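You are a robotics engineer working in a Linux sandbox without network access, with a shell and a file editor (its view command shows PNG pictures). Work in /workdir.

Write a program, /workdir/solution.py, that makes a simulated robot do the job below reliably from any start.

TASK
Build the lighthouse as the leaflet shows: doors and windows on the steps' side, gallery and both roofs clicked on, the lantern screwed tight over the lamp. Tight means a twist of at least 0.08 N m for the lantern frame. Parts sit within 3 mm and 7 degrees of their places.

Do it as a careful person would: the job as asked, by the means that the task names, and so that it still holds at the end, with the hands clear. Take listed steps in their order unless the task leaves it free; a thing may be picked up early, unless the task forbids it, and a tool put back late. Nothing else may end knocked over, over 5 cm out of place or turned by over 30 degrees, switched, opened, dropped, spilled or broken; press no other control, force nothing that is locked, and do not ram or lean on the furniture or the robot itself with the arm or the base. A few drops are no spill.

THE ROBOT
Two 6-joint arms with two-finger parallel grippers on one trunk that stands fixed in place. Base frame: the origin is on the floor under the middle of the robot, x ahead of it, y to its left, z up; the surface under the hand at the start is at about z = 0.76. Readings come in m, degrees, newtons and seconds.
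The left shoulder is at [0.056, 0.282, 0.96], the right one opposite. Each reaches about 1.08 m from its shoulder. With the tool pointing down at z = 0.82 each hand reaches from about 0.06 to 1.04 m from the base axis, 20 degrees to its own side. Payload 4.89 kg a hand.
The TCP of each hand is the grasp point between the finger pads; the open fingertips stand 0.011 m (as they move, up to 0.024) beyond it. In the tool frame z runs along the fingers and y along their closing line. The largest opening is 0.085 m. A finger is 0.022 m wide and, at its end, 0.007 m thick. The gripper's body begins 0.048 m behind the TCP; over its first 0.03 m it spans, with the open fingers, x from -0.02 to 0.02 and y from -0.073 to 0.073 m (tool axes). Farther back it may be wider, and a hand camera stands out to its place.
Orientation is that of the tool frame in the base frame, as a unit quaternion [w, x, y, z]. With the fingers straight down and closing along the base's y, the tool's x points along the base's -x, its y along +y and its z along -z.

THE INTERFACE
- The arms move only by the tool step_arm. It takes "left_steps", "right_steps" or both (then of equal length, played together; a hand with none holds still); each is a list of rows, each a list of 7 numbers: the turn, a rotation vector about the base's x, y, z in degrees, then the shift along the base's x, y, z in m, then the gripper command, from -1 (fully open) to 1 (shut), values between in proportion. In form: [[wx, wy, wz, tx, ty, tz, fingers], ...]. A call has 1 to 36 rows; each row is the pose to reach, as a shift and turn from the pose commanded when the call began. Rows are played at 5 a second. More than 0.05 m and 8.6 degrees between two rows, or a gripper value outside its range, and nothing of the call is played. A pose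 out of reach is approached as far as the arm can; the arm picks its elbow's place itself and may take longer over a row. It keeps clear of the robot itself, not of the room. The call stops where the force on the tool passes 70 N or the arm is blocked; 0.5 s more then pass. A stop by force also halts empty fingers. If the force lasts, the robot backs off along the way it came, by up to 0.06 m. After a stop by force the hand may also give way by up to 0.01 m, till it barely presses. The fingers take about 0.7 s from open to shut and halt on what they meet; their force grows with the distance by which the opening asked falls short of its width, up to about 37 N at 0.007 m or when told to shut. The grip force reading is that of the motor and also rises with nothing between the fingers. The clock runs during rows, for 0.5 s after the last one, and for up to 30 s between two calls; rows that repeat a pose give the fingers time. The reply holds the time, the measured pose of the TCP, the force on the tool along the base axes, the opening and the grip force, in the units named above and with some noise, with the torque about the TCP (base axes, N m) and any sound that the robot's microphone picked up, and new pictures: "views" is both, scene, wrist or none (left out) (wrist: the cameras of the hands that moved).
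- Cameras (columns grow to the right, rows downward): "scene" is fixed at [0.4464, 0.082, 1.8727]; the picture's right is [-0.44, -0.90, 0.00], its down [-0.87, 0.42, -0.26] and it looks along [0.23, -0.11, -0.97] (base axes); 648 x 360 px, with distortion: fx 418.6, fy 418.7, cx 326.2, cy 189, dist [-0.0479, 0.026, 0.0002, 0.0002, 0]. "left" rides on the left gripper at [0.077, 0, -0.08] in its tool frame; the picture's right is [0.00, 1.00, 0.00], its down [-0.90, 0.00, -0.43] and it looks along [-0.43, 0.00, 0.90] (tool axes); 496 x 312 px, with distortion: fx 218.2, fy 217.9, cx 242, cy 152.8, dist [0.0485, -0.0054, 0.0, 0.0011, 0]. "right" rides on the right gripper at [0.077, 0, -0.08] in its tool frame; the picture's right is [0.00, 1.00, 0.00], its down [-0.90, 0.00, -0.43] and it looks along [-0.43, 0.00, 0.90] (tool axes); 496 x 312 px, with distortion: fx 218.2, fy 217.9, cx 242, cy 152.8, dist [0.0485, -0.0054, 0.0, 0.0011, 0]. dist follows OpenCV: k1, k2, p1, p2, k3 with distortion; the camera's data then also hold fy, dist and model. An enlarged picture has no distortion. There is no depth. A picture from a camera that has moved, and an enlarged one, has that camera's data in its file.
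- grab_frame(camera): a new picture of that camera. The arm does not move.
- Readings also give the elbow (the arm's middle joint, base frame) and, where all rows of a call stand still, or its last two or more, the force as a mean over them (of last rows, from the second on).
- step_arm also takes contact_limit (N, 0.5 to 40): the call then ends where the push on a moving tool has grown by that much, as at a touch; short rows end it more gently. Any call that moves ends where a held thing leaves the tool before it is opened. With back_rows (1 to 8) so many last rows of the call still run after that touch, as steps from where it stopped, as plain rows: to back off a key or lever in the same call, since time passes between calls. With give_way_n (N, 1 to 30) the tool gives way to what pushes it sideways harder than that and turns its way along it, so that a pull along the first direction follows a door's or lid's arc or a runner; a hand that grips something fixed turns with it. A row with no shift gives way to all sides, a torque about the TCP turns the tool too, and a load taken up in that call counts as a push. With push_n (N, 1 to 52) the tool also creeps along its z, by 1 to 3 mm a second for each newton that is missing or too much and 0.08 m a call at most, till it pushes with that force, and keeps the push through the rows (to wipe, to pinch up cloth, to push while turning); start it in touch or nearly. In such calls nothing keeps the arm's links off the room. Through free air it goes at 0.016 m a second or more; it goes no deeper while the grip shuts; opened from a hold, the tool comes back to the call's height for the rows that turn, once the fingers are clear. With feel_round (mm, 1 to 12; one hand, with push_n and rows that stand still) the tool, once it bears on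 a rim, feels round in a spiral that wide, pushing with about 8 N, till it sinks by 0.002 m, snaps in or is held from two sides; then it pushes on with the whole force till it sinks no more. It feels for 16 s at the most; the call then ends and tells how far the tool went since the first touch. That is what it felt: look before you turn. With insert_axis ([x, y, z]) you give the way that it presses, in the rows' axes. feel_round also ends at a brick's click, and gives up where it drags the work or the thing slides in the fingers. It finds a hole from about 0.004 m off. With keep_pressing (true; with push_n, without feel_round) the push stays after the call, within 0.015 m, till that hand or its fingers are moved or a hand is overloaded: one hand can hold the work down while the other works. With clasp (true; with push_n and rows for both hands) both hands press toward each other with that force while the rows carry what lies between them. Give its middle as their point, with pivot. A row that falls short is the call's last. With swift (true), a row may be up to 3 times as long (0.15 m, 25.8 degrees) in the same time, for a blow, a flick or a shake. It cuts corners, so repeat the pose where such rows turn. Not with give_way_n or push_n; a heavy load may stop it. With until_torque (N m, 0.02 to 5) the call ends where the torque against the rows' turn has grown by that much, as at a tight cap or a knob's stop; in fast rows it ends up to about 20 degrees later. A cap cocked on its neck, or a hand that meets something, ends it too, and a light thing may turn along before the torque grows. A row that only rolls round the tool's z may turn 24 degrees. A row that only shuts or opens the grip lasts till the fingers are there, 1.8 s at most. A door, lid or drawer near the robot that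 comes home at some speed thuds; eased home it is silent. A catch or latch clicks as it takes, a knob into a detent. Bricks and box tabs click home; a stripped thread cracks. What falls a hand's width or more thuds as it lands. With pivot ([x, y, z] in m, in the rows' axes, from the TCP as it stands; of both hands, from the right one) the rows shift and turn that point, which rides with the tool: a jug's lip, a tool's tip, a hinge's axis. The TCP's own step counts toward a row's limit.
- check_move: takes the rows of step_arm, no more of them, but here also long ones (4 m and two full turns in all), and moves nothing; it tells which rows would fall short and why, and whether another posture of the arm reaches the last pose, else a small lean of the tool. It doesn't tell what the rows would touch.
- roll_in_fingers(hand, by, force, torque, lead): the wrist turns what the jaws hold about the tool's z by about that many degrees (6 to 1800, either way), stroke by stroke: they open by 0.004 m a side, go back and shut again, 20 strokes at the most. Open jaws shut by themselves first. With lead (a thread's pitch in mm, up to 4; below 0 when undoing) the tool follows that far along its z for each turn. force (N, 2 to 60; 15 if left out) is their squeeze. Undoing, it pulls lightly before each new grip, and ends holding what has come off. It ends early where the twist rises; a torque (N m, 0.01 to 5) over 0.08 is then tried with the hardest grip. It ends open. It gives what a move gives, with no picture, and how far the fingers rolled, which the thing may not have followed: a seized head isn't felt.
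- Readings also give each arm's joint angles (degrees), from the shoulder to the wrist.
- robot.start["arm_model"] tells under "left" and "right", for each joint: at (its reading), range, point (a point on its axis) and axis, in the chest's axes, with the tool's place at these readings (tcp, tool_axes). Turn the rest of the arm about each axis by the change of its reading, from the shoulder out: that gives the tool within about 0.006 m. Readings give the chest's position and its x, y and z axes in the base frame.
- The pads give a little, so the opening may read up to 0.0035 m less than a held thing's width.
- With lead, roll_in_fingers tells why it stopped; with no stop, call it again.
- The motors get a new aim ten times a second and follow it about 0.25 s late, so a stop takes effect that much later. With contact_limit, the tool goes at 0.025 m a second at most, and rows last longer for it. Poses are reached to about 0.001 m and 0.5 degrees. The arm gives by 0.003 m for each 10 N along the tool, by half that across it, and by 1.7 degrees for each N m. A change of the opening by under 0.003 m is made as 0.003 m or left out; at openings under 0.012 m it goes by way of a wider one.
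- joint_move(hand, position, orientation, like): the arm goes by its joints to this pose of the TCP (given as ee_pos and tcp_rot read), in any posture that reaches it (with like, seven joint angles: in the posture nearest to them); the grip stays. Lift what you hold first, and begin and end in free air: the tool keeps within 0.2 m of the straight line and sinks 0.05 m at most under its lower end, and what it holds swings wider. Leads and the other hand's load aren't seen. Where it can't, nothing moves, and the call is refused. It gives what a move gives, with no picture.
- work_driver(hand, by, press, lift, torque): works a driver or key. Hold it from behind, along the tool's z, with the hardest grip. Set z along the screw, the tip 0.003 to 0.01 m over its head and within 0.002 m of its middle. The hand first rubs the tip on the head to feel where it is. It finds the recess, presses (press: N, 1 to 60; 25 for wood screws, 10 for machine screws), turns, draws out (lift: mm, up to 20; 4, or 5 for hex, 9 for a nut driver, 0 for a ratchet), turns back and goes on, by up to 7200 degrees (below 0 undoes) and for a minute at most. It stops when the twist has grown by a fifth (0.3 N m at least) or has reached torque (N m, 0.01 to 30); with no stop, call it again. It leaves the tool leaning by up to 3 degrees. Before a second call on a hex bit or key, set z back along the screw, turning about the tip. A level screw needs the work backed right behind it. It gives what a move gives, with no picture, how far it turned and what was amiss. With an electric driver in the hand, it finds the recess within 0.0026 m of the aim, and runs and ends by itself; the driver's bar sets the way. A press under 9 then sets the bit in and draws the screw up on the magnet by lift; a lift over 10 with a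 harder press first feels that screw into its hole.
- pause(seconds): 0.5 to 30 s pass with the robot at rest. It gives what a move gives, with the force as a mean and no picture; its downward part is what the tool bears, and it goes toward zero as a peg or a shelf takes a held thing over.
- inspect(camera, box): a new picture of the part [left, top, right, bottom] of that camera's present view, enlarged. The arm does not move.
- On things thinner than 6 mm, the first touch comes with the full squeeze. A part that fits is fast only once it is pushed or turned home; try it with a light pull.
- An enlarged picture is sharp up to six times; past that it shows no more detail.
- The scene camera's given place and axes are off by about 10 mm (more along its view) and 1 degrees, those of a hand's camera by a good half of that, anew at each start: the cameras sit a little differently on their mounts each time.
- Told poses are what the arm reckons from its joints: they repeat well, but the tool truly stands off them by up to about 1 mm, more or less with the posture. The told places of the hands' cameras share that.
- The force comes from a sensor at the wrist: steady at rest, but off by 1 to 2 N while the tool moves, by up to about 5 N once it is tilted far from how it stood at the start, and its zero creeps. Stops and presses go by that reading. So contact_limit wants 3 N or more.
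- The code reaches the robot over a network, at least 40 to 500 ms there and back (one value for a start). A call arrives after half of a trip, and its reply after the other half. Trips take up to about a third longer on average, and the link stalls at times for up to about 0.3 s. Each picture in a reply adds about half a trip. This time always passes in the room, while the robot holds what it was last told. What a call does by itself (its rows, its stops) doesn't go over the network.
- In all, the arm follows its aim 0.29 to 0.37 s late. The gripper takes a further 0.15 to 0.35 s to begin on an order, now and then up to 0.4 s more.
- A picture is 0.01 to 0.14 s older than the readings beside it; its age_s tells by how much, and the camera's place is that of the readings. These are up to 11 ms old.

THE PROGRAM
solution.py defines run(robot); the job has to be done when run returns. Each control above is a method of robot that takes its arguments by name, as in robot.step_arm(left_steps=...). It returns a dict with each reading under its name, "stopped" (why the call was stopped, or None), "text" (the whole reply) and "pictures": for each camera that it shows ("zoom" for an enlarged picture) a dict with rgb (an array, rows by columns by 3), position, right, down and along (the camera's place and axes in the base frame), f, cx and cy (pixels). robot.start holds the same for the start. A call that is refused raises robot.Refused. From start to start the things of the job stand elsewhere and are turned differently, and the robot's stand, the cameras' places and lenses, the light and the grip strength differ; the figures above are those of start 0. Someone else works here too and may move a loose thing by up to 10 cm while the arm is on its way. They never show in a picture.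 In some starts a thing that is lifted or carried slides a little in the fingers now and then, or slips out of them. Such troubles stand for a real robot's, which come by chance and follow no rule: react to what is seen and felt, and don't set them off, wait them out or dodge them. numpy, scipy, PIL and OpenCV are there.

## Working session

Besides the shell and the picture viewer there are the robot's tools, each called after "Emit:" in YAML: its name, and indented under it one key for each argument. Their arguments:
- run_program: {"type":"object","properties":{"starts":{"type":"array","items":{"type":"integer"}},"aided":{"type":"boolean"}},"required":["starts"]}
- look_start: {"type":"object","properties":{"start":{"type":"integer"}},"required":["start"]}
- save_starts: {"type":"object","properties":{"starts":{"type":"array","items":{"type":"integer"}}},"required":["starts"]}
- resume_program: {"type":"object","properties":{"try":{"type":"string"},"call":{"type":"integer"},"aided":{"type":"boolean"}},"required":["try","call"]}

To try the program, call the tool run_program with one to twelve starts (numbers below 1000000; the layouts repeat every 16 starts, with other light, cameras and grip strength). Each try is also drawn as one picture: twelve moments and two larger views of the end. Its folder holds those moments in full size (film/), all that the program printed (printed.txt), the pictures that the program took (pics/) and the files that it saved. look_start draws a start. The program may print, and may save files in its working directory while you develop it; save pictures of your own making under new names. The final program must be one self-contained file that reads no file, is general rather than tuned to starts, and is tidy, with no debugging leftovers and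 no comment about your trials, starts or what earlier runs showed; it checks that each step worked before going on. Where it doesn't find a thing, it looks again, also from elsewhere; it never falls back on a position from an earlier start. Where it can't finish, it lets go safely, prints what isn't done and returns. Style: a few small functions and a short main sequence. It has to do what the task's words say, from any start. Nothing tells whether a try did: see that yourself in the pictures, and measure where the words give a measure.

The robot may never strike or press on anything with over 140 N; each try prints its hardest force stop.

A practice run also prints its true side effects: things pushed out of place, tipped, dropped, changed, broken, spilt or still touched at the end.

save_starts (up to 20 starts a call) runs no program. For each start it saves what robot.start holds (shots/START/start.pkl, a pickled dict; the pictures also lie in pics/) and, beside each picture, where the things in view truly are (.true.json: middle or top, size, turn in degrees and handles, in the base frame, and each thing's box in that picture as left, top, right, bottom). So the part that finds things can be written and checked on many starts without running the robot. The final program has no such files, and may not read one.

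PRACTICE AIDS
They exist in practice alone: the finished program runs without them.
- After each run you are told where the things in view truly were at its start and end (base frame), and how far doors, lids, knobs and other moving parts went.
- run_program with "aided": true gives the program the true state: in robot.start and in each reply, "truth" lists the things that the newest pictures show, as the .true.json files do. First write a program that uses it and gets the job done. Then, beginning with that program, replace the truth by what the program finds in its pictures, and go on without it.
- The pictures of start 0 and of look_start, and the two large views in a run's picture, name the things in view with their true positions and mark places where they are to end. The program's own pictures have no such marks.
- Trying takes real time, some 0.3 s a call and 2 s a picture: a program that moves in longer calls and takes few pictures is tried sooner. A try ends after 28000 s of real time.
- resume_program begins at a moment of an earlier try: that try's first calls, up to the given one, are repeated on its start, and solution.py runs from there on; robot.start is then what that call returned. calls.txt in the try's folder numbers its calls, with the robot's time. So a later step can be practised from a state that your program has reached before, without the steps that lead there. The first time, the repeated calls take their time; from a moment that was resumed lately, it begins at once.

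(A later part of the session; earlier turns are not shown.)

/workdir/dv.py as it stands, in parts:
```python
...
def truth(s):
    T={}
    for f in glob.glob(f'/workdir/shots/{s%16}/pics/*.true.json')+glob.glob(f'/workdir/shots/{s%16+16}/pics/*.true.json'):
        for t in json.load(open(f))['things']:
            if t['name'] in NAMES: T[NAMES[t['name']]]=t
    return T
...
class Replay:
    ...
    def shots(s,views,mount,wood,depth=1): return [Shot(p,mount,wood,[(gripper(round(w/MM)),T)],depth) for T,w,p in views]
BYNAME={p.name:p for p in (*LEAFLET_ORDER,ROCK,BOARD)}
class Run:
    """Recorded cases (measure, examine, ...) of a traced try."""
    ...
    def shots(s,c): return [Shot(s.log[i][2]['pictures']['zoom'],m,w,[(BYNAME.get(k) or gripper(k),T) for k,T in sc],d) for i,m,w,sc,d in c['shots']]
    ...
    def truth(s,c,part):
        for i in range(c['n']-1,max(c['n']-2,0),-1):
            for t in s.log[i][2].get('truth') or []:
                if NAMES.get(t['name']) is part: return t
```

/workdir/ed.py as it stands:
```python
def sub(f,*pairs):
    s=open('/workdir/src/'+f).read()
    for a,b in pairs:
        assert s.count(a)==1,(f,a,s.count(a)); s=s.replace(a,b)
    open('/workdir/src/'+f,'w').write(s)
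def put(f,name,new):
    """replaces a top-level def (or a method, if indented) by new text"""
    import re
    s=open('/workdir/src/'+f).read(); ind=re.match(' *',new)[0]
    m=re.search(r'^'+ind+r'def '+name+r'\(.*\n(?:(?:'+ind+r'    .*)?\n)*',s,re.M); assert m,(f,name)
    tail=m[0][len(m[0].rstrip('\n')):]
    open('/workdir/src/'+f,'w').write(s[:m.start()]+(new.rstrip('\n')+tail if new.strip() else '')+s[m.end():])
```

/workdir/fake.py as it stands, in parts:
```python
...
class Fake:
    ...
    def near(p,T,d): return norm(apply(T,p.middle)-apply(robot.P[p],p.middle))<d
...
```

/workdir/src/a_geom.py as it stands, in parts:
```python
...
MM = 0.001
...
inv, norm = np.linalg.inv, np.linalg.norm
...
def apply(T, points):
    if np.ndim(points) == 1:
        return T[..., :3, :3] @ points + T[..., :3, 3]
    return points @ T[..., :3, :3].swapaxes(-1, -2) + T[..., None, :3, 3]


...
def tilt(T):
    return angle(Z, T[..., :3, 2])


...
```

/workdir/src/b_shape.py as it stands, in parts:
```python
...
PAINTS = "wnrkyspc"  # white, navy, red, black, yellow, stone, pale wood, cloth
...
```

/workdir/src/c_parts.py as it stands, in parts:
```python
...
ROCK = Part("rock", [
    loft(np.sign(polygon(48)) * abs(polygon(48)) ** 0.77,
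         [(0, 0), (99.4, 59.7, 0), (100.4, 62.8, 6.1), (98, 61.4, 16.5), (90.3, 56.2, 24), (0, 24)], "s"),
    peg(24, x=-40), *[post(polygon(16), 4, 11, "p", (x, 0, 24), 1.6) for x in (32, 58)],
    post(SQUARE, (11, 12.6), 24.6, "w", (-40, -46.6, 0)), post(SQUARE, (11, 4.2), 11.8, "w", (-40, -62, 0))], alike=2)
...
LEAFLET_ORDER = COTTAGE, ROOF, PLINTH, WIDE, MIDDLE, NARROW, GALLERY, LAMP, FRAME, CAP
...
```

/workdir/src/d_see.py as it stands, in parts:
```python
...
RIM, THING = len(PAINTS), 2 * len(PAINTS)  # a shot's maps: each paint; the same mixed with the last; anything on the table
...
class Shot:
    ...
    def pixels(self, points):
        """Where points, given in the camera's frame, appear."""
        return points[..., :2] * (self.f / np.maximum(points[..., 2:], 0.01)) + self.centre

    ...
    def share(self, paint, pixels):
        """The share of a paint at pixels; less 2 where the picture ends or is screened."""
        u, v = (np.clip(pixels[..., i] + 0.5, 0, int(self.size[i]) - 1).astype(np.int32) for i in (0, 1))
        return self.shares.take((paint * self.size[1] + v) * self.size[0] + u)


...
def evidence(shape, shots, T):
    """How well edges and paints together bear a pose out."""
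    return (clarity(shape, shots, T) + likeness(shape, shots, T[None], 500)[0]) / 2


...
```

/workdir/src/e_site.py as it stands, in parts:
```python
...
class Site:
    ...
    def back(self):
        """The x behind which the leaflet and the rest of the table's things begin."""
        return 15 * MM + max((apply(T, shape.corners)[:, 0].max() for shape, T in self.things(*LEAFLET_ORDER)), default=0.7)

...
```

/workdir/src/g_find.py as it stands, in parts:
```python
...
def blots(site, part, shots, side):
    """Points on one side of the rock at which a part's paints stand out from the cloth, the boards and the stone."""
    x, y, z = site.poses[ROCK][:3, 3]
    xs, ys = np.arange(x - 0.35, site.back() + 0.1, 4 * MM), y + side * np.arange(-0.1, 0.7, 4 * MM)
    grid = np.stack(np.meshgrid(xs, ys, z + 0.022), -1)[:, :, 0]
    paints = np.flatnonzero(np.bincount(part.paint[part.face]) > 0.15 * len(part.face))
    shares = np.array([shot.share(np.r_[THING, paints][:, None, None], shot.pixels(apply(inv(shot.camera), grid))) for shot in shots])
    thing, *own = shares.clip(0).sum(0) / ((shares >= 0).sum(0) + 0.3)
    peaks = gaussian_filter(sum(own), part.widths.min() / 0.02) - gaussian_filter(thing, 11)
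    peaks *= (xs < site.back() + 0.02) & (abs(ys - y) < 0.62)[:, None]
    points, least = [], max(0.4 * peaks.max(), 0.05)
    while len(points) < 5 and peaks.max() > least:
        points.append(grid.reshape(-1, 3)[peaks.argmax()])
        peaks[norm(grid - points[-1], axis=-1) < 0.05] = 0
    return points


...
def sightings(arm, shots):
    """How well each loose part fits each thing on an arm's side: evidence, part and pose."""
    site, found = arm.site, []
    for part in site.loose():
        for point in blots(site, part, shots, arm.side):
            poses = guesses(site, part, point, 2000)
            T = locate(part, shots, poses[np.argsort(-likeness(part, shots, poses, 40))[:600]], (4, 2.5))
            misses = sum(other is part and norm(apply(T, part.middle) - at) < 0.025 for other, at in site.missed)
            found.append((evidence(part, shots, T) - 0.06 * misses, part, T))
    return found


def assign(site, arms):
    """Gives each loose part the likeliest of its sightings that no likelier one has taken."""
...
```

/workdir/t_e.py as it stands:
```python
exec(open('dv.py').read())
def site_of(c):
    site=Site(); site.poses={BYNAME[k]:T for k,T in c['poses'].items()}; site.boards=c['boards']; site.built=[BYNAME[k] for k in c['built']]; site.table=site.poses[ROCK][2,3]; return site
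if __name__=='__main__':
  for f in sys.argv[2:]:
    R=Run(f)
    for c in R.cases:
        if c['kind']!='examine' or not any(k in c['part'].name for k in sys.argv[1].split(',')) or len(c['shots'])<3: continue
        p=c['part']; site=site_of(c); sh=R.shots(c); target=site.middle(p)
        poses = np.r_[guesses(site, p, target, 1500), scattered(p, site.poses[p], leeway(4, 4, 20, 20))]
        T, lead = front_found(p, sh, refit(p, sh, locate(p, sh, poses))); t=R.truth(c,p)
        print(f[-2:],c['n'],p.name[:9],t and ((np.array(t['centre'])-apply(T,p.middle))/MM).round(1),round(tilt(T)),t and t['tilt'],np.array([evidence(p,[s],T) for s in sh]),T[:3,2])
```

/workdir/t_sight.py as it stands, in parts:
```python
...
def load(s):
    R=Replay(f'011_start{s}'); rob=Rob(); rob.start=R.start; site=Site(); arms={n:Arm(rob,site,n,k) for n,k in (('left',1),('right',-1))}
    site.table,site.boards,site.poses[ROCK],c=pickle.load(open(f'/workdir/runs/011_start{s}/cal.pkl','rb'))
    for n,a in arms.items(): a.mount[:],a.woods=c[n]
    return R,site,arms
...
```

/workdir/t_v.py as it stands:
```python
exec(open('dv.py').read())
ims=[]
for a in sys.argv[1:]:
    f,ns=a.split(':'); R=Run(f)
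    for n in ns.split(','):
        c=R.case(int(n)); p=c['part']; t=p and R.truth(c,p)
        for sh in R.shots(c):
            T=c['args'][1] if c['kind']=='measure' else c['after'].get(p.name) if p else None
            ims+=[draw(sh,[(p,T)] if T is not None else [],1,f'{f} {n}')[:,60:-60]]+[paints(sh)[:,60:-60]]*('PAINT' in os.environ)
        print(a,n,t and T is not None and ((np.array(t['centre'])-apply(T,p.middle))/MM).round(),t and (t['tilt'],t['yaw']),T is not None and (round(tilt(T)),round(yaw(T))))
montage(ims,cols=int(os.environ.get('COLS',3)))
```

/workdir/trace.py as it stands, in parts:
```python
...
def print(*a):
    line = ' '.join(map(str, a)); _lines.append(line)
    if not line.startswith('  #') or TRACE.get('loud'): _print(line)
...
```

```bash
cd /workdir && cat fake.py
```

```text
# rough local stand-in for the robot: logic tests only
exec(open('/workdir/dv.py').read())
RGB=dict(w=(225,220,210),n=(30,32,90),r=(200,38,30),k=(42,40,38),y=(225,170,25),s=(150,142,122),p=(222,185,125),c=(20,80,155))
RGBA=np.array([RGB[c] for c in PAINTS],float)
TABLE=Shape([post(SQUARE,(300,1000),1,'c')])
def layout(s):
    th={}
    for f in [f for k in (0,16,32) for f in glob.glob(f'/workdir/shots/{s%16+k}/pics/*.true.json')]:
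        for t in json.load(open(f))['things']: th[t['name'],t['centre'][1]>0.05 and 'board' in t['name']]=t
    boards=[pose([*t['centre'][:2],.76])@turn(Z,t['yaw']+90) for (n,_),t in th.items() if 'board' in n]
    P={}
    for (n,_),t in th.items():
        if n not in NAMES: continue
        p=NAMES[n]; c=np.array(t['centre']); T=turn(Z,t['yaw'])
        if t['tilt']>3:
            B=min(boards,key=lambda B:norm(B[:3,3]-c)); q=apply(inv(B),c)[:2]; k=np.argmax(abs(q)-(.12,.155)); out=B[:3,k]*np.sign(q[k])
            T=turn(np.cross(Z,out),t['tilt'])@T; T=pose(c-apply(T,p.middle))@T; T[2,3]+=.76-apply(T,p.corners)[:,2].min()
        else: T=pose([*c[:2],t['foot_top_z'][0]])@T
        P[p]=T
    return boards,P
def render(items,C,f,cx,cy,W=496,H=312,S=2):
    f,cx,cy=f*S,(cx+.5)*S-.5,(cy+.5)*S-.5; W*=S;H*=S
    zb=np.zeros((H,W),np.float32); im=np.zeros((H,W,3),np.float32)+(170,135,95)
    for shape,T in items:
        tri=apply(inv(C)@T,shape.triangles); n=np.tile(shape.normal,(2,1))@T[:3,:3].T
        col=RGBA[np.tile(shape.paint,2)]*(.72+.28*n@unit(np.array([.3,.4,1])))[:,None]
        pix=tri[...,:2]*f/np.maximum(tri[...,2:],1e-3)+(cx,cy); behind=(tri[...,2]<.005)
        ok=(np.linalg.det(tri)<-1e-13)&~behind.all(1)&(behind.any(1)|((pix.max(1)>0).all(1)&(pix.min(1)<(W,H)).all(1)))
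        if shape.radius>.12 and shape.paint[0]==3: ok&=~behind.any(1)
        Mi=inv(tri[ok].swapaxes(1,2))
        for M,p,b,c in zip(Mi,pix[ok],behind[ok].any(1),col[ok]):
            x0,y0=(0,0) if b else np.clip(p.min(0),0,(W,H)).astype(int); x1,y1=(W,H) if b else np.clip(p.max(0)+2,0,(W,H)).astype(int)
            M=M.astype(np.float32); u=(np.arange(x0,x1,dtype=np.float32)-np.float32(cx))/np.float32(f); v=(np.arange(y0,y1,dtype=np.float32)[:,None]-np.float32(cy))/np.float32(f)
            w=[M[i,0]*u+(M[i,1]*v+M[i,2]) for i in range(3)]; d=w[0]+w[1]+w[2]
            m=(w[0]>=0)&(w[1]>=0)&(w[2]>=0)&(d>zb[y0:y1,x0:x1]); zb[y0:y1,x0:x1][m]=d[m]; im[y0:y1,x0:x1][m]=c
    im=cv2.GaussianBlur(cv2.resize(im,None,fx=1/S,fy=1/S,interpolation=cv2.INTER_AREA),(0,0),.7)
    return (im+np.random.normal(0,2,im.shape)).clip(0,255).astype(np.uint8)
@lru_cache(None)
def hulls(shape): return [ConvexHull(s).equations for s in shape.solids if np.ptp(s,axis=0).min()>2.5*MM]
def inside(shape,T,pts,slack=.3*MM):
    q=apply(inv(T),pts); q=q[norm(q-shape.middle,axis=1)<shape.radius]
    return len(q) and any(((q@E[:,:3].T+E[:,3]).max(1)<-slack).any() for E in hulls(shape))
class Fake:
    class Refused(Exception): pass
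    def __init__(s,seed,moves=0,slips=0,slides=0):
        s.rng=np.random.default_rng(seed); s.boards,s.P=layout(seed); s.t=0; s.moves,s.slips,s.slides=moves,slips,slides; s.n=0; s.pics=0
        st=pickle.load(open(f'/workdir/shots/{seed%16}/start.pkl','rb')); s.T={h:quat(st[h+'_ee_pos'],st[h+'_tcp_rot']) for h in ('left','right')}
        s.eye={h:inv(s.T[h])@told_place(st['pictures'][h]) for h in s.T}; s.lens=st['pictures']; s.start=st
        s.mount={h:pose(s.rng.normal(size=3)*4*MM)@turn(s.rng.normal(size=3)*.4) for h in s.T}
        s.w={h:.085 for h in s.T}; s.held={h:None for h in s.T}; s.fast=set(); s.turned=0; s.events=[]; s.keep=[]
        back=max(apply(B,BOARD.corners)[:,0].max() for B in s.boards)+.03; R=s.P[ROCK]
        s.leaf=(Shape([post(SQUARE,(2,210),335,'w')]),pose([max(back,R[0,3]+.11),R[1,3],.76])@turn(Y,36))
        s.front=min(min(apply(B,BOARD.corners)[:,0].min() for B in s.boards)-.06,.5)
    def ev(s,*a): s.events.append(a[0]); print('   [world %.0fs]'%s.t,*a)
    def things(s): return [(TABLE,pose([s.front+.3,0,.759])),s.leaf,*[(BOARD,B) for B in s.boards],*s.P.items()]
    def seat(s,p): return s.P[ROCK]@p.seat
    def onseat(s,p,T=None):
        T=s.P[p] if T is None else T; d=(T-s.seat(p))[:3,3]; return p is ROCK or (norm(d[:2])<3*MM and d[2]<p.entry-MM and tilt(T)<6)
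    def floor(s,p,T,push):
        S=s.seat(p); d=norm((T-S)[:2,3]); per=360/p.ways if p.ways>2 else 180 if p in (ROOF,COTTAGE) else 90
        if d<.02 and tilt(T)<15 and s.onseat(p.base) and T[2,3]>S[2,3]-.02:
            tol={CAP:.55,FRAME:1,LAMP:1.2}.get(p,1.7 if push else .8)*MM
            if T[2,3]>S[2,3]+p.entry-1.5*MM and (d>tol or (p.ways<3 and abs(wrap(yaw(T)-yaw(S),per))>6)): return S[2,3]+p.entry
            if p.clicks and p not in s.fast and push<22: return S[2,3]+1.5*MM
            return S[2,3]+(max(4.5-s.turned/240,0)*MM if p is FRAME else 0)
        c=apply(T,p.corners); m=apply(T,p.middle); g=s.ground(m)
        return T[2,3]+g-c[:,2].min() if tilt(T)<8 or tilt(T)>40 or g==.76 else T[2,3]+.76-c[:,2].min()
    def ground(s,m):
        if inside(ROCK,s.P[ROCK],np.array([[*m[:2],.78]])): return .784
        return .769 if any((abs(apply(inv(B),m)[:2])<(.12,.155)).all() for B in s.boards) else .76
    def settle(s,p,T):
        if s.onseat(p,T): S=s.seat(p); T=level(T); T[:2,3]=S[:2,3]; s.P[p]=T; return
        com=p.skin.mean(0)*(0,0,1); E=p.hull.equations; dirs=unit(s.rng.normal(size=(1,3))*.01-T[2,:3])
        for _ in range(300):
            k=(p.corners-com)@dirs[0]; c=p.corners[k.argmax()]-com; dirs=unit(dirs-.02*unit(c-k.max()*dirs[0]))
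        n=E[(E[:,:3]@dirs[0]).argmax(),:3]; m=apply(T,p.middle); R=pose(axes=T[:3,:3]); R=turn(-leaning(-R[:3,:3]@n))@R
        for i in range(200):
            q=m+s.rng.normal(size=3)*i*.0004
            if all(o is p or norm((apply(s.P[o],o.middle)-q)[:2])>p.radius+o.radius*.9 for o in s.P if o is not ROCK) and len({s.ground(q+p.radius*np.r_[d,0]) for d in polygon(8)})==1 and s.front+.03<q[0]<s.leaf[1][0,3]-p.radius: break
        T=pose(q-apply(R,p.middle))@R; T[2,3]+=s.ground(q)-apply(T,p.corners)[:,2].min(); s.P[p]=T
    def bump(s,h,T):
        pts=np.r_[apply(T,gripper_points(round(s.w[h]/MM))),(posture(1 if h=='left' else -1,T)[0][:,None]+BALL*.9).reshape(-1,3)]
        if (pts[:,2]<.7597).any(): return 'table'
        mine=s.held[h] and s.held[h][0]
        for sh,P in s.things()[1:]:
            if sh is mine or (sh is GALLERY and mine in (None,LAMP,FRAME) and norm((T-P)[:2,3])<.006 and s.onseat(sh)): continue
            if inside(sh,P,pts,1.8*MM if sh in LEAFLET_ORDER else .3*MM): return getattr(sh,'name','leaflet')
            if mine and sh not in (mine.base,BOARD,ROCK) and norm((s.P[mine]-s.seat(mine))[:2,3])>.005 and inside(sh,P,apply(T@s.held[h][1],mine.skin[:200]),MM): return 'held part on '+getattr(sh,'name','leaflet')
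    def fingers(s,h,w):
        T=s.T[h]
        if s.held[h]:
            if w>s.w[h]: p=s.held[h][0]; s.held[h]=None; s.w[h]=w; (p is GALLERY and p in s.fast) or (tilt(s.P[p])>8 and s.ev('released tilted',p.name,tilt(s.P[p])), s.settle(p,s.P[p]))
            return
        if w<s.w[h]:
            best=None
            for p in LEAFLET_ORDER:
                q=apply(inv(T)@s.P[p],np.r_[p.skin,p.edge_points]); q=q[(abs(q[:,0])<.011)&(q[:,2]<fingertips(s.w[h]*.8))&(q[:,2]>-.015)&(abs(q[:,1])<s.w[h]/2+.002)]
                if len(q)>3 and np.ptp(q[:,1])>w and (not best or np.ptp(q[:,1])>np.ptp(best[1][:,1])): best=p,q
            if best:
                p,q=best; H=inv(T)@s.P[p]; H[1,3]-=apply(H,Z*.01)[1]; w=min(np.ptp(q[:,1]),p.widths.max()); s.held[h]=[p,H]
        s.w[h]=w
    def step_arm(s,contact_limit=None,push_n=None,until_torque=None,insert_axis=None,**kw):
        (h,rows),=kw.items(); h=h[:-6]; rows=np.array(rows); T0=s.T[h]; stop=None; heard=''; s.n+=1; side=1 if h=='left' else -1
        poses=[pose(T0[:3,3]+r[3:6])@turn(r[:3])@pose(axes=T0[:3,:3]) for r in rows]
        for A,B in zip([T0]+poses,poses):
            if norm((A-B)[:3,3])>.05 or norm(rotation(B@inv(A)))>8.6: raise s.Refused('row too long')
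        if len(rows)>36 or abs(rows[:,6]).max()>1: raise s.Refused('rows')
        s.fingers(h,(1-rows[0,6])*.0425)
        if norm(rows[-1,:3])>1 and not until_torque: poses[-1]=pose(s.rng.normal(size=3)*.3*MM)@poses[-1]
        for B in poses:
            A=s.T[h]; d=norm((A-B)[:3,3]); n=int(d/(.5*MM if contact_limit==3 else 3*MM if contact_limit else .02))+1; s.t+=max(.2,d/.025 if contact_limit else 0)
            _,_,roll,st=posture(side,B)
            if abs(roll)>175 or abs(roll-posture(side,A)[2])>30 or st>.817: s.ev('LIMIT',roll,st); stop='blocked'; break
            for k in np.arange(1,n+1)/n:
                T=pose(A[:3,3]+(B-A)[:3,3]*k)@turn(rotation(B@inv(A))*k)@pose(axes=A[:3,:3]); hit=s.bump(h,T) if T[2,3]<1.12 else None
                if hit and not s.bump(h,s.T[h]): s.ev('touch' if contact_limit else 'COLLISION',hit); stop='force'; break
                if s.held[h]:
                    p,H=s.held[h]; Q=T@H; dy=wrap(yaw(Q)-yaw(s.P[p]))
                    if p is GALLERY and p in s.fast:
                        for i,o in enumerate((NARROW,MIDDLE,WIDE,PLINTH)):
                            s.P[o]=s.P[o]@turn(Z,dy); rel=wrap(yaw(s.P[o])-yaw(s.P[o.base])); dy=rel-np.clip(rel,-3.7,3.7)
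                    if p is FRAME and push_n and s.onseat(p,Q):
                        s.turned-=dy
                        if s.turned>1080:
                            s.fast.add(p); stop='the torque rose'; s.turned=1080
                            for i,o in enumerate((PLINTH,WIDE,MIDDLE,NARROW)): s.P[o]=s.seat(o)@turn(Z,-3.7*(i+1))
                    z=s.floor(p,Q,push_n or 0)
                    if push_n:
                        T[2,3]+=z-Q[2,3]
                        if p.clicks and p not in s.fast and abs(z-s.seat(p)[2,3])<1e-6: s.fast.add(p); heard='\nheard: snap'
                    elif p not in s.fast and Q[2,3]<z-1e-5 and T[2,3]<s.T[h][2,3]-1e-5:
                        T[2,3]+=z-Q[2,3]; stop='force'
                        if not contact_limit and p not in s.fast: s.ev('unguarded contact',p.name)
                    s.P[p]=T@H
                s.T[h]=T
                if stop: break
            if s.held[h] and not (stop or contact_limit or push_n) and d>.005:
                p,H=s.held[h]
                if s.rng.random()<s.slips:
                    s.held[h]=None; s.w[h]=0; stop='the held thing left the tool'; Q=s.P[p]
                    s.settle(p,nudge(Q,np.r_[s.rng.normal(size=3)*.02,s.rng.normal(size=3)*min((Q[2,3]-.77)*10,1.5)],p.middle)); s.ev('slip',p.name,tilt(s.P[p]),s.P[p][:3,3])
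                elif s.rng.random()<s.slides:
                    s.held[h][1]=H=pose(s.rng.normal(size=3)*(.0005,0,.001)+Z*.003)@H; s.P[p]=s.T[h]@H; s.ev('slide',p.name)
            if not s.held[h] and s.moves:
                for p in LEAFLET_ORDER:
                    if norm(apply(s.P[p],p.middle)-s.T[h][:3,3])<.11 and not s.onseat(p) and s.rng.random()<s.moves:
                        s.settle(p,pose(np.r_[unit(s.rng.normal(size=2))*s.rng.uniform(.03,.1),0])@s.P[p]); s.ev('moved',p.name)
            if stop: break
        s.t+=.8; r=dict(stopped=stop,text='x'+heard,t=s.t)
        for k,T in s.T.items():
            r.update({k+'_ee_pos':T[:3,3].round(4).tolist(),k+'_tcp_rot':np.roll(Rotation.from_matrix(T[:3,:3]).as_quat(),1).round(3).tolist(),k+'_gripper_width':round(s.w[k],4),k+'_force':[0,0,0],k+'_moment':[0,0,0]})
        return r
    def inspect(s,camera,box):
        l,t,r,b=box; assert 0<=l<r<=496 and 0<=t<b<=312,box
        L=s.lens[camera]; k=min(496/(r-l),312/(b-t)); f,cx,cy=L['f']*k,(L['cx']-l+.5)*k-.5,(L['cy']-t+.5)*k-.5; C=s.T[camera]@s.eye[camera]; s.t+=.4; s.pics+=1
        rgb=render(s.things()+[(gripper(round(s.w[camera]/MM)),s.T[camera])],C@s.mount[camera],f,cx,cy); s.keep=(s.keep+[rgb])[-24:]
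        return dict(pictures=dict(zoom=dict(rgb=rgb,f=f,cx=cx,cy=cy,position=C[:3,3],right=C[:3,0],down=C[:3,1],along=C[:3,2])))
    def verdict(s):
        bad=[p.name for p in LEAFLET_ORDER if not s.onseat(p) or abs((s.P[p]-s.seat(p))[2,3])>.002 or (p.ways<3 and abs(wrap(yaw(s.P[p])-yaw(s.seat(p)),360/p.ways))>7) or ((p.clicks or p is FRAME) and p not in s.fast)]
        return f"{'OK' if not bad else 'BAD '+str(bad)} t={s.t:.0f} calls={s.n} pics={s.pics} {dict(Counter(s.events))}"
def no_vision():
    G=globals(); jig=lambda p,T,k=1: scattered(p,T,leeway(.2,.2,.2,.2)*k,1)[0]
    def look(arm,target=None,radius=np.inf,at=None): arm.robot.pics+=1; return arm
    def spot_rock(arm,x,y): lookout(arm,x,y); arm.site.poses[ROCK]=robot.P[ROCK].copy()
    def calibrate(arm): [view(arm,ROCK,arm.site.middle(ROCK),.11,.26,r,l) for r,l in CALIBRATION_VIEWS]
    def find_board(arm,shots): return max(robot.boards,key=lambda B:B[1,3]*arm.side)
    def sightings(arm,shots): return [(.45,p,jig(p,robot.P[p],10)) for p in arm.site.loose() if (robot.P[p]-robot.P[ROCK])[1,3]*arm.side>-.1]
    def near(p,T,d): return norm(apply(T,p.middle)-apply(robot.P[p],p.middle))<d
    def locate(p,shots,poses,*a): return jig(p,robot.P[p]) if near(p,shots[0].site.poses[p],.025) else shots[0].site.poses[p]
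    def likeliest(p,shots,T,spread): return refit(p,shots,T)
    def clarity(p,shots,T): return evidence(p,shots,T)
    def refit(p,shots,T):
        starts=[T]
        T=robot.P[p] if p.ways<3 else robot.P[p]@turn(Z,yaw(inv(robot.P[p])@starts[0]))
        return jig(p,T) if near(p,starts[0],.01) else starts[0]
    def evidence(p,shots,T): return .5 if near(p,T,.002) else .1
    def agreement(p,shots,T): return np.full(100,evidence(p,shots,T))
    def front_found(p,shots,T): return T,50
    def evolve(p,shots,poses,*a): return .5,poses[0]
    Arm.look=look
    for f in (spot_rock,calibrate,find_board,sightings,locate,refit,evidence,agreement,front_found,evolve,likeliest,clarity): G[f.__name__]=f
if __name__=='__main__':
    if os.environ.get('FAST'): no_vision()
    if os.environ.get('TRACE'): exec(open('/workdir/trace.py').read())
    for seed in sys.argv[1].split(','):
        t0=time.time(); robot=Fake(int(seed),*map(float,sys.argv[2:])); chance=np.random.default_rng(0)
        try: run(robot)
        finally: print('==',seed,robot.verdict(),'%.0fs'%(time.time()-t0),flush=True); robot.keep and montage([k[::2,::2] for k in robot.keep],f'/workdir/v/f{seed}.png',6)
```

```bash
cd /workdir && export OMP_NUM_THREADS=1 && python - <<'E'
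from ed import *
sub('g_find.py',("np.bincount(part.paint[part.face]) > 0.15","np.bincount(part.paint[part.face])[:PAINTS.index(\"s\")] > 0.15"))
E
cat > t_s.py <<'E'
exec(open('t_e.py').read().split("if __name__")[0])
class A: pass
def first_truth(R):
    return truth(int(R.name.split('start')[1]))
if __name__=='__main__':
  out={}
  for f in sys.argv[1:]:
    R=Run(f); TR=first_truth(R); arms=[]; t0=time.time()
    cs=[c for c in R.cases if c['kind']=='sightings'][:2]; site=site_of(cs[1])
    for c in cs:
        a=A(); a.site=site_of(c); a.side=1 if c['arm']=='left' else -1; a.sightings=sightings(a,R.shots(c)); arms.append(a)
    assign(site,arms); al=sum((a.sightings for a in arms),[]); row=[]
    for p in LEAFLET_ORDER:
        c=np.array(TR[p]['centre']); d=lambda T: norm(apply(T,p.middle)-c)
        good=max([(sc,tilt(T)) for sc,q,T in al if q is p and d(T)<.02],default=(0,0)); bad=max([(sc,tilt(T)) for sc,q,T in al if q is p and d(T)>.02],default=(0,0))
        e=d(site.poses[p])/MM if p in site.poses else 999
        row.append(f"{p.name[:3]}{good[0]:.2f}/{bad[0]:.2f}"+(f'!!({good[1]:.0f},{bad[1]:.0f})' if e>20 else ''))
    pickle.dump([(sc,q.name,T,norm(apply(T,q.middle)-TR[q]['centre'])) for sc,q,T in al],open(f'runs/{f}/sight.pkl','wb'))
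    print(f[-2:],' '.join(row),'%.0fs'%(time.time()-t0),flush=True)
E
(python t_s.py 014_start{16,17,18,19,20,23} > o1.txt &  python t_s.py 014_start{24,25,28,29,30,31} > o2.txt; wait); cat o1.txt o2.txt
```

```text
16 cot0.49/0.30 cot0.74/0.36 pli0.43/0.31 wid0.46/0.33 mid0.42/0.30 nar0.36/0.29 gal0.32/0.27 lam0.45/0.00 lan0.48/0.28 poi0.54/0.33 47s
17 cot0.43/0.32 cot0.64/0.39 pli0.43/0.27 wid0.41/0.30 mid0.37/0.37 nar0.36/0.30 gal0.28/0.25 lam0.40/0.22 lan0.47/0.30 poi0.35/0.29 46s
18 cot0.48/0.33 cot0.70/0.37 pli0.39/0.30 wid0.40/0.31 mid0.38/0.28 nar0.39/0.27 gal0.34/0.27 lam0.34/0.00 lan0.50/0.30 poi0.48/0.39 46s
19 cot0.55/0.37 cot0.69/0.36 pli0.42/0.29 wid0.40/0.30 mid0.41/0.30 nar0.24/0.27!!(92,10) gal0.40/0.26 lam0.41/0.00 lan0.56/0.31 poi0.54/0.31 47s
20 cot0.42/0.42 cot0.68/0.33 pli0.43/0.28 wid0.45/0.30 mid0.39/0.27 nar0.39/0.31 gal0.26/0.26 lam0.42/0.00 lan0.46/0.30 poi0.34/0.32 43s
23 cot0.48/0.31 cot0.73/0.34 pli0.41/0.31 wid0.41/0.30 mid0.35/0.30 nar0.39/0.26 gal0.35/0.27 lam0.42/0.19 lan0.38/0.30 poi0.36/0.30 47s
24 cot0.56/0.34 cot0.75/0.37 pli0.40/0.32 wid0.40/0.27 mid0.34/0.28 nar0.40/0.23 gal0.00/0.28!!(0,165) lam0.37/0.00 lan0.48/0.26 poi0.35/0.31 41s
25 cot0.46/0.32 cot0.70/0.33 pli0.43/0.27 wid0.43/0.36 mid0.35/0.27 nar0.32/0.24 gal0.33/0.28 lam0.37/0.15 lan0.46/0.32 poi0.36/0.28 45s
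28 cot0.57/0.32 cot0.69/0.34 pli0.44/0.32 wid0.47/0.37 mid0.40/0.27 nar0.42/0.27 gal0.29/0.27 lam0.47/0.00 lan0.56/0.31 poi0.52/0.29 43s
29 cot0.52/0.36 cot0.68/0.41 pli0.41/0.32 wid0.38/0.32 mid0.41/0.25 nar0.37/0.26 gal0.30/0.29 lam0.33/0.15 lan0.45/0.30 poi0.35/0.31 45s
30 cot0.47/0.30 cot0.73/0.35 pli0.40/0.30 wid0.46/0.28 mid0.37/0.31 nar0.42/0.25 gal0.35/0.26 lam0.54/0.00 lan0.58/0.27 poi0.52/0.36 47s
31 cot0.48/0.30 cot0.68/0.09 pli0.45/0.31 wid0.49/0.31 mid0.41/0.30 nar0.41/0.28 gal0.24/0.26!!(17,153) lam0.38/0.00 lan0.49/0.32 poi0.53/0.28 43s
```

```bash
cd /workdir && export OMP_NUM_THREADS=1 && cat > t1.py <<'E'
exec(open('t_s.py').read().split("if __name__")[0])
for f in sys.argv[2:]:
    L=pickle.load(open(f'runs/{f}/sight.pkl','rb')); R=Run(f); TR=first_truth(R); site=site_of([c for c in R.cases if c['kind']=='examine'][0])
    row=[]
    for sc,n,T,d in sorted(L,key=lambda l:-l[0]):
        if sys.argv[1] in n and sc>.17:
            m=apply(T,BYNAME[n].middle); near=min(TR,key=lambda q:norm(TR[q]['centre']-m)); dn=norm(TR[near]['centre']-m)
            off=min(max(abs(apply(inv(B),m)[:2])-(.12,.155)) for B in site.boards)
            row.append(f"{sc:.2f} t{tilt(T):.0f} {'TRUE' if d<.02 else near.name[:6] if dn<.03 else '-'} o{off*100:.0f} z{(apply(T,BYNAME[n].corners)[:,2].min()-site.table)/MM:.0f}")
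    print(f[-2:],' | '.join(row))
E
python t1.py gallery 014_start{16,17,18,19,20,23,24,25,28,29,30,31}; echo; python t1.py narrow 014_start{17,19,25}; python t_v.py 014_start24:$(python - <<'E'
exec(open('dv.py').read())
print([c['n'] for c in Run('014_start24').cases if c['kind']=='sightings'][1])
E
)
```

```text
014_start24:40 40 None None FalseTraceback (most recent call last):
  File "/workdir/t1.py", line 1, in <module>
    exec(open('t_s.py').read().split("if __name__")[0])
    ~~~~^^^^^^^^^^^^^^^^^^^^^^^^^^^^^^^^^^^^^^^^^^^^^^^
  File "<string>", line 1
    exec(open('t_e.py').read().split("
                                     ^
SyntaxError: unterminated string literal (detected at line 1)
Traceback (most recent call last):
  File "/workdir/t1.py", line 1, in <module>
    exec(open('t_s.py').read().split("if __name__")[0])
    ~~~~^^^^^^^^^^^^^^^^^^^^^^^^^^^^^^^^^^^^^^^^^^^^^^^
  File "<string>", line 1
    exec(open('t_e.py').read().split("
                                     ^
SyntaxError: unterminated string literal (detected at line 1)
```

```bash
cd /workdir && export OMP_NUM_THREADS=1 && sed -i "1s/.*/from types import SimpleNamespace as NS; __name__='x'; exec(open('t_s.py').read())/" t1.py && sed -i "1s/.*/_n=__name__; __name__='x'; exec(open('t_e.py').read()); __name__=_n/" t_s.py && python t1.py gallery 014_start{16,17,18,19,20,23,24,25,28,29,30,31}; echo; python t1.py narrow 014_start{17,19,25}
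```

```text
16 0.32 t19 TRUE o-2 z5 | 0.27 t156 cottag o-4 z7 | 0.27 t150 plinth o-7 z3 | 0.24 t154 wide d o-8 z1 | 0.23 t164 middle o-7 z6 | 0.20 t31 pointe o-9 z-0 | 0.18 t124 - o11 z6
17 0.28 t10 TRUE o3 z3 | 0.25 t155 plinth o-6 z5 | 0.25 t142 - o7 z-6 | 0.25 t158 cottag o-4 z4 | 0.23 t166 middle o-6 z15 | 0.22 t136 - o16 z-7 | 0.22 t158 wide d o-3 z-3 | 0.18 t27 pointe o-3 z-12
18 0.34 t15 TRUE o-1 z3 | 0.27 t158 cottag o-7 z8 | 0.25 t169 wide d o-4 z1 | 0.25 t135 - o11 z-12 | 0.23 t160 plinth o1 z11 | 0.22 t137 - o13 z-18 | 0.19 t170 narrow o-2 z20 | 0.19 t36 pointe o-11 z2 | 0.18 t161 middle o-8 z5
19 0.40 t4 TRUE o-0 z8 | 0.26 t164 cottag o-3 z3 | 0.26 t158 plinth o-11 z14 | 0.23 t150 - o7 z-3 | 0.23 t136 - o5 z1 | 0.22 t139 - o10 z0 | 0.22 t159 middle o-9 z8 | 0.18 t36 pointe o-2 z2 | 0.18 t81 - o14 z20
20 0.26 t37 TRUE o-3 z3 | 0.26 t133 - o5 z6 | 0.26 t160 wide d o-6 z24 | 0.26 t137 - o11 z-16 | 0.24 t61 - o9 z9 | 0.24 t149 cottag o-2 z4 | 0.24 t157 plinth o-1 z11 | 0.22 t145 - o6 z1 | 0.22 t167 middle o-6 z8 | 0.18 t28 pointe o-0 z-8
23 0.35 t15 TRUE o-2 z6 | 0.27 t158 cottag o0 z-1 | 0.26 t169 plinth o-7 z20 | 0.22 t139 - o7 z1 | 0.21 t166 narrow o-9 z15 | 0.20 t158 wide d o-2 z13 | 0.18 t127 - o16 z-3 | 0.17 t144 - o15 z14
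24 0.28 t165 wide d o-5 z27 | 0.26 t166 plinth o-8 z18 | 0.26 t177 cottag o-0 z6 | 0.21 t179 middle o-4 z14 | 0.19 t135 - o16 z0
25 0.33 t5 TRUE o-3 z7 | 0.28 t148 cottag o-5 z-2 | 0.26 t166 wide d o-8 z9 | 0.23 t159 plinth o0 z-1 | 0.21 t142 - o11 z1 | 0.21 t137 - o12 z-11 | 0.20 t162 narrow o-2 z8 | 0.18 t47 - o11 z26
28 0.29 t29 TRUE o1 z0 | 0.27 t157 plinth o-5 z14 | 0.25 t158 wide d o-8 z20 | 0.25 t171 cottag o-7 z10 | 0.25 t141 - o10 z-7 | 0.22 t166 middle o-3 z11 | 0.22 t124 - o9 z-6 | 0.21 t1 pointe o-11 z-5
29 0.30 t37 TRUE o-3 z5 | 0.29 t137 - o6 z-15 | 0.28 t142 cottag o-2 z-1 | 0.24 t160 plinth o-2 z11 | 0.23 t177 middle o-3 z17 | 0.19 t67 pointe o-3 z8 | 0.18 t155 wide d o-2 z0 | 0.18 t167 narrow o-10 z17
30 0.35 t24 TRUE o-8 z4 | 0.26 t159 cottag o-11 z2 | 0.25 t137 - o11 z-7 | 0.25 t176 wide d o-1 z8 | 0.22 t148 plinth o-0 z14 | 0.21 t30 pointe o-4 z1 | 0.19 t166 narrow o-0 z17 | 0.19 t162 middle o-2 z5
31 0.26 t153 - o5 z-2 | 0.25 t160 wide d o-9 z23 | 0.24 t17 TRUE o1 z2 | 0.23 t157 cottag o-4 z-1 | 0.22 t156 plinth o0 z1 | 0.19 t176 middle o-1 z4 | 0.19 t20 pointe o1 z-8 | 0.18 t142 - o11 z13 | 0.18 t165 narrow o-2 z4

17 0.36 t85 TRUE o5 z-4 | 0.30 t124 - o6 z-8 | 0.23 t138 - o7 z-19 | 0.22 t106 - o4 z-6 | 0.20 t123 - o9 z8 | 0.20 t14 middle o-6 z2 | 0.19 t30 cottag o-6 z12 | 0.19 t12 wide d o-3 z2 | 0.19 t28 - o16 z-10 | 0.18 t25 plinth o-5 z10
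19 0.27 t10 middle o-9 z4 | 0.25 t151 - o6 z-9 | 0.25 t31 cottag o-5 z-3 | 0.24 t124 - o8 z-12 | 0.24 t15 wide d o1 z-1 | 0.24 t92 TRUE o6 z-6 | 0.22 t16 plinth o-10 z-1 | 0.21 t123 cottag o-1 z-7 | 0.20 t21 - o13 z-4 | 0.20 t116 - o12 z5
25 0.32 t1 TRUE o-3 z9 | 0.24 t9 middle o-2 z4 | 0.22 t121 - o10 z14 | 0.21 t21 wide d o-7 z-3 | 0.20 t122 - o11 z1 | 0.20 t22 cottag o-4 z2 | 0.19 t15 plinth o1 z0 | 0.17 t9 - o5 z-3 | 0.17 t27 - o8 z11
```

View /workdir/v/a.png

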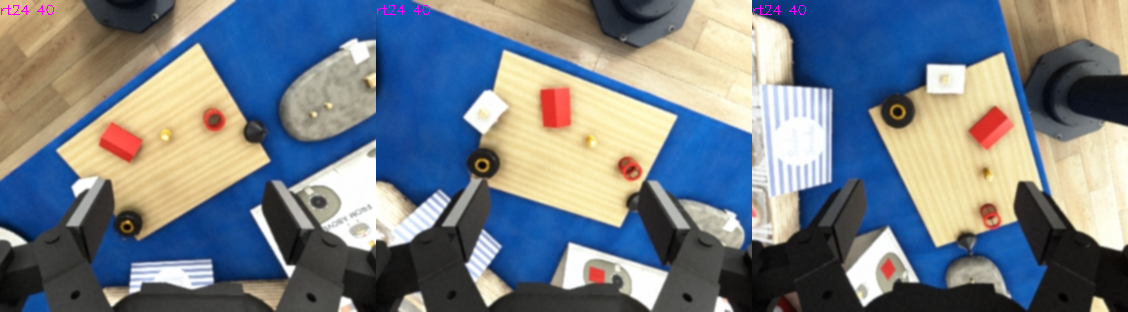

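```bash
cd /workdir && export OMP_NUM_THREADS=1 && cat > t2.py <<'E'
__name__='x'; exec(open('t_s.py').read())
def peakmap(site, paints, width, shots, side):
    x, y, z = site.poses[ROCK][:3, 3]
    xs, ys = np.arange(x - 0.35, site.back() + 0.1, 4 * MM), y + side * np.arange(-0.1, 0.7, 4 * MM)
    grid = np.stack(np.meshgrid(xs, ys, z + 0.022), -1)[:, :, 0]
    shares = np.array([shot.share(np.r_[THING, paints][:, None, None], shot.pixels(apply(inv(shot.camera), grid))) for shot in shots])
    thing, *own = shares.clip(0).sum(0) / ((shares >= 0).sum(0) + 0.3)
    peaks = gaussian_filter(sum(own), width / 0.02) - gaussian_filter(thing, 11)
    peaks *= (xs < site.back() + 0.02) & (abs(ys - y) < 0.62)[:, None]
    pts=[]
    for _ in range(9):
        pts.append((peaks.max(),grid.reshape(-1, 3)[peaks.argmax()])); peaks[norm(grid - pts[-1][1], axis=-1) < 0.05] = 0
    return pts
for f in sys.argv[1:]:
    R=Run(f); TR=first_truth(R); row=[]
    for c in [c for c in R.cases if c['kind']=='sightings'][:2]:
        site=site_of(c); sh=R.shots(c); side=1 if c['arm']=='left' else -1
        for p in LEAFLET_ORDER:
            cen=np.array(TR[p]['centre'])
            if (cen[1]-site.poses[ROCK][1,3])*side<0: continue
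            paints=np.flatnonzero(np.bincount(p.paint[p.face])[:5] > 0.15 * len(p.face)); s=p.name[:3]
            for ps in [paints]+([[k] for k in paints] if len(paints)>1 else []):
                pts=peakmap(site,ps,p.widths.min(),sh,side); k=[i for i,(v,q) in enumerate(pts) if norm((q-cen)[:2])<.02]
                s+=' '+''.join(PAINTS[k] for k in ps)+(f"{k[0]}:{pts[k[0]][0]:.2f}/{pts[0][0]:.2f}".replace('0.','.') if k else '--')
            row.append(s)
    print(f[-2:],' | '.join(row))
E
python t2.py 014_start{16,17,19,20,24,29,31}
```

```text
16 pli wr0:.50/.50 w0:.45/.45 r-- | wid wn0:.53/.53 w2:.41/.49 n1:.08/.09 | mid wn2:.54/.55 w1:.49/.53 n-- | nar wn1:.57/.58 w4:.40/.57 n1:.18/.19 | cot w0:.55/.55 | cot r0:.60/.60 | gal wk2:.40/.52 w-- k1:.38/.50 | lam y0:.71/.71 | lan r2:.46/.62 | poi k0:.62/.62
17 pli wr0:.49/.49 w1:.42/.42 r-- | wid wn1:.51/.53 w2:.41/.46 n1:.05/.15 | mid wn0:.55/.55 w0:.51/.51 n-- | nar wn1:.56/.59 w5:.46/.56 n0:.29/.29 | cot w0:.56/.56 | cot r1:.60/.60 | gal wk3:.35/.53 w-- k1:.33/.52 | lam y0:.65/.65 | lan r0:.68/.68 | poi k0:.64/.64
19 pli wr0:.51/.51 w0:.48/.48 r-- | wid wn3:.50/.55 w-- n1:.21/.29 | mid wn0:.59/.59 w3:.36/.56 n2:.17/.34 | nar wn2:.55/.62 w-- n0:.40/.40 | cot w0:.63/.63 | cot r0:.59/.59 | gal wk4:.35/.56 w-- k1:.33/.53 | lam y0:.63/.63 | lan r1:.54/.62 | poi k0:.65/.65
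20 pli wr0:.48/.48 w1:.41/.42 r-- | wid wn0:.54/.54 w1:.45/.45 n-- | mid wn1:.54/.57 w4:.37/.49 n-- | nar wn4:.47/.60 w6:.36/.54 n1:.14/.14 | cot w0:.52/.52 | cot r0:.59/.59 | gal wk2:.39/.45 w-- k1:.37/.41 | lam y0:.74/.74 | lan r1:.45/.62 | poi k0:.56/.56
24 pli wr0:.46/.46 w0:.41/.41 r-- | wid wn2:.46/.49 w2:.40/.45 n-- | mid wn0:.53/.53 w3:.41/.51 n-- | nar wn4:.49/.57 w5:.32/.56 n3:.04/.06 | cot w0:.58/.58 | cot r0:.61/.61 | gal wk6:.35/.50 w-- k1:.32/.37 | lam y0:.62/.62 | lan r1:.56/.64 | poi k0:.50/.50
29 pli wr0:.37/.37 w0:.35/.35 r-- | wid wn0:.48/.48 w3:.30/.39 n0:.12/.12 | mid wn4:.43/.51 w4:.34/.44 n-- | nar wn2:.50/.54 w3:.38/.50 n2:.12/.23 | cot w0:.57/.57 | cot r0:.59/.59 | gal wk2:.35/.52 w-- k1:.33/.42 | lam y0:.58/.58 | lan r1:.58/.62 | poi k0:.54/.54
31 pli wr0:.46/.46 w0:.38/.38 r-- | wid wn0:.52/.52 w2:.39/.42 n1:.06/.06 | mid wn3:.47/.55 w4:.35/.47 n-- | nar wn4:.45/.58 w3:.40/.53 n-- | cot w0:.57/.57 | cot r0:.60/.60 | gal wk2:.37/.49 w-- k1:.34/.40 | lam y0:.78/.78 | lan r1:.39/.63 | poi k0:.52/.52
```

```bash
cd /workdir && export OMP_NUM_THREADS=1 && python - <<'E'
from ed import *
sub('g_find.py',("points, least = [], max(0.4 * peaks.max(), 0.05)\n    while len(points) < 5 and","points, least = [], max(0.45 * peaks.max(), 0.05)\n    while len(points) < 9 and"),
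 ("evidence(part, shots, T) - 0.06 * misses, part, T","evidence(part, shots, T) - 0.06 * misses - 0.08 * (tilt(T) > 105), part, T"))
E
python t_v.py 014_start23:128,131 014_start20:55; cat t_m2.py; grep -n "" runs/014_start23/trace.txt | sed -n 25,60p | cut -c1-200
```

```text
014_start23:128,131 128 [ -1.  -0. -30.] (0, -91.0) (0, -93)
014_start23:128,131 131 [ -1.   0. -30.] (1, 155.0) (0, 153)
014_start20:55 55 [ -0.  -0. -14.] (1, 23.0) (0, 23)
exec(open('dv.py').read())
for f in sorted(glob.glob('runs/01[34]_*')):
    R=Run(f[5:]); o=[]
    for c in R.cases:
        if c['kind']=='measure' and c['held']==c['part'].name and c['part'] is not LAMP:
            p,T=c['part'],c['args'][1]; t=R.truth(c,p)
            if t:
                d=(np.array(t['centre'])-apply(T,p.middle))/MM+(0,0,2*(p in (GALLERY,CAP,FRAME)))
                if norm(d)>3: o.append(f"{c['n']} {p.name[:9]} {d.round()} {t['tilt']-round(tilt(T))}")
    if o: print(f[5:],*o,sep=' | ')
25:  #98 measure plinth d [-0.49 -0.18  0.01] [0.   0.   0.85] 0.71
26:  #100 grasp w 56.3 [-0.16 -0.01 99.9 ] off [ 0.09 -0.52 -0.02]
27:  #104 measure plinth d [ 0.94  1.67 -3.59] [ 0.04 -0.09 -0.79] 0.80
28:  #105 measure rock d [ 0.49  0.18 -0.  ] [-0.  0. -0.] 0.46
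29:  #109 line_up [0.25 0.05 0.66] [0.21 0.05 0.42]
30:  #110 touch_down [-0.35 -0.35  9.56] F [-1.2, -0.2, 0.3]
31:  #111 press 6 [-0.67 -0.14 -0.44] F [-1.2, 0.8, 6.2] 
32:  #114 measure plinth d [ 0.7  -0.05 -0.41] [-0.15 -0.19 -0.05] 0.77
33:  #120 examine wide drum [783.4 159.7 769. ] yaw -83.2 tilt 0.4 lead/ev [67.44  0.49  0.48  0.54]
34:  #123 measure wide d d [-0.41  0.42  0.03] [0.   0.   1.13] 0.56
35:  #125 grasp w 49.7 [ 0.76  0.51 67.83] off [ 0.35 -0.78  0.5 ]
36:  #128 measure FAILED the wide drum is not where it should be [0.05 0.08 0.07 0.26 0.08 0.26]
37:The wide drum: the wide drum is not where it should be.
38:  #131 measure FAILED the wide drum is not where it should be [0.09 0.1  0.1  0.14 0.1  0.1 ]
39:The wide drum: something was in the way.
40:  #135 measure FAILED the wide drum is not where it should be [0.09 0.1  0.1  0.14 0.11 0.11]
41:The wide drum: something was in the way.
42:  #139 measure FAILED the wide drum is not where it should be [0.08 0.08 0.08 0.16 0.1  0.1 ]
43:The wide drum: something was in the way.
44:The wide drum: it slipped out of the fingers.
45:  #148 assign wide d:0.40[68 33]/1 middle:0.34[68 18]/2 narrow:0.34[76 28]/1 galler:0.34[ 81 -22]/16 lamp:0.40[ 78 -31]/3 lanter:0.38[ 84 -53]/89 pointe:0.34[ 66 -27]/99
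46:  #154 examine wide drum [677.3 329.6 769.1] yaw 129.9 tilt 0.2 lead/ev [54.11  0.48  0.52  0.42]
47:  #157 measure wide d d [ 0.49  0.35 -0.01] [ 0.   -0.    0.68] 0.67
48:  #159 grasp w 50.0 [  0.01  -0.26 -49.44] off [0.46 0.48 0.29]
49:  #163 measure wide d d [-0.2   1.22  0.71] [ 0.15  0.14 -0.05] 0.57
50:  #164 measure plinth d [-2.44  0.24 -0.  ] [0. 0. 0.] 0.55
51:  #168 line_up [-0.23  0.42 -0.99] [-0.08  0.01 -0.17]
52:  #169 touch_down [ 0.17 -0.08 10.31] F [0.0, -0.6, 0.5]
53:  #170 press 6 [-0.03  0.12  0.11] F [-1.0, -0.4, 5.7] 
54:  #173 measure wide d d [-0.31  0.62  0.01] [0.48 0.03 0.5 ] 0.67
55:  #179 examine middle drum [685.6 178.8 769.3] yaw -142.2 tilt 0.2 lead/ev [29.31  0.47  0.5   0.46]
56:  #182 measure middle d [ 0.28 -0.45 -0.06] [-0.    0.    0.54] 0.52
57:  #184 grasp w 42.8 [   0.23    0.02 -171.4 ] off [-0.31 -0.03  0.01]
58:  #187 measure middle d [ 0.26  0.64 -0.34] [ 0.01 -0.03  0.72] 0.62
59:  #188 measure wide d d [ 1.99 -0.66 -0.  ] [-0. -0. -0.] 0.61
60:  #192 line_up [ 0.84 -0.05  0.06] [-0.09  0.28 -0.11]
```

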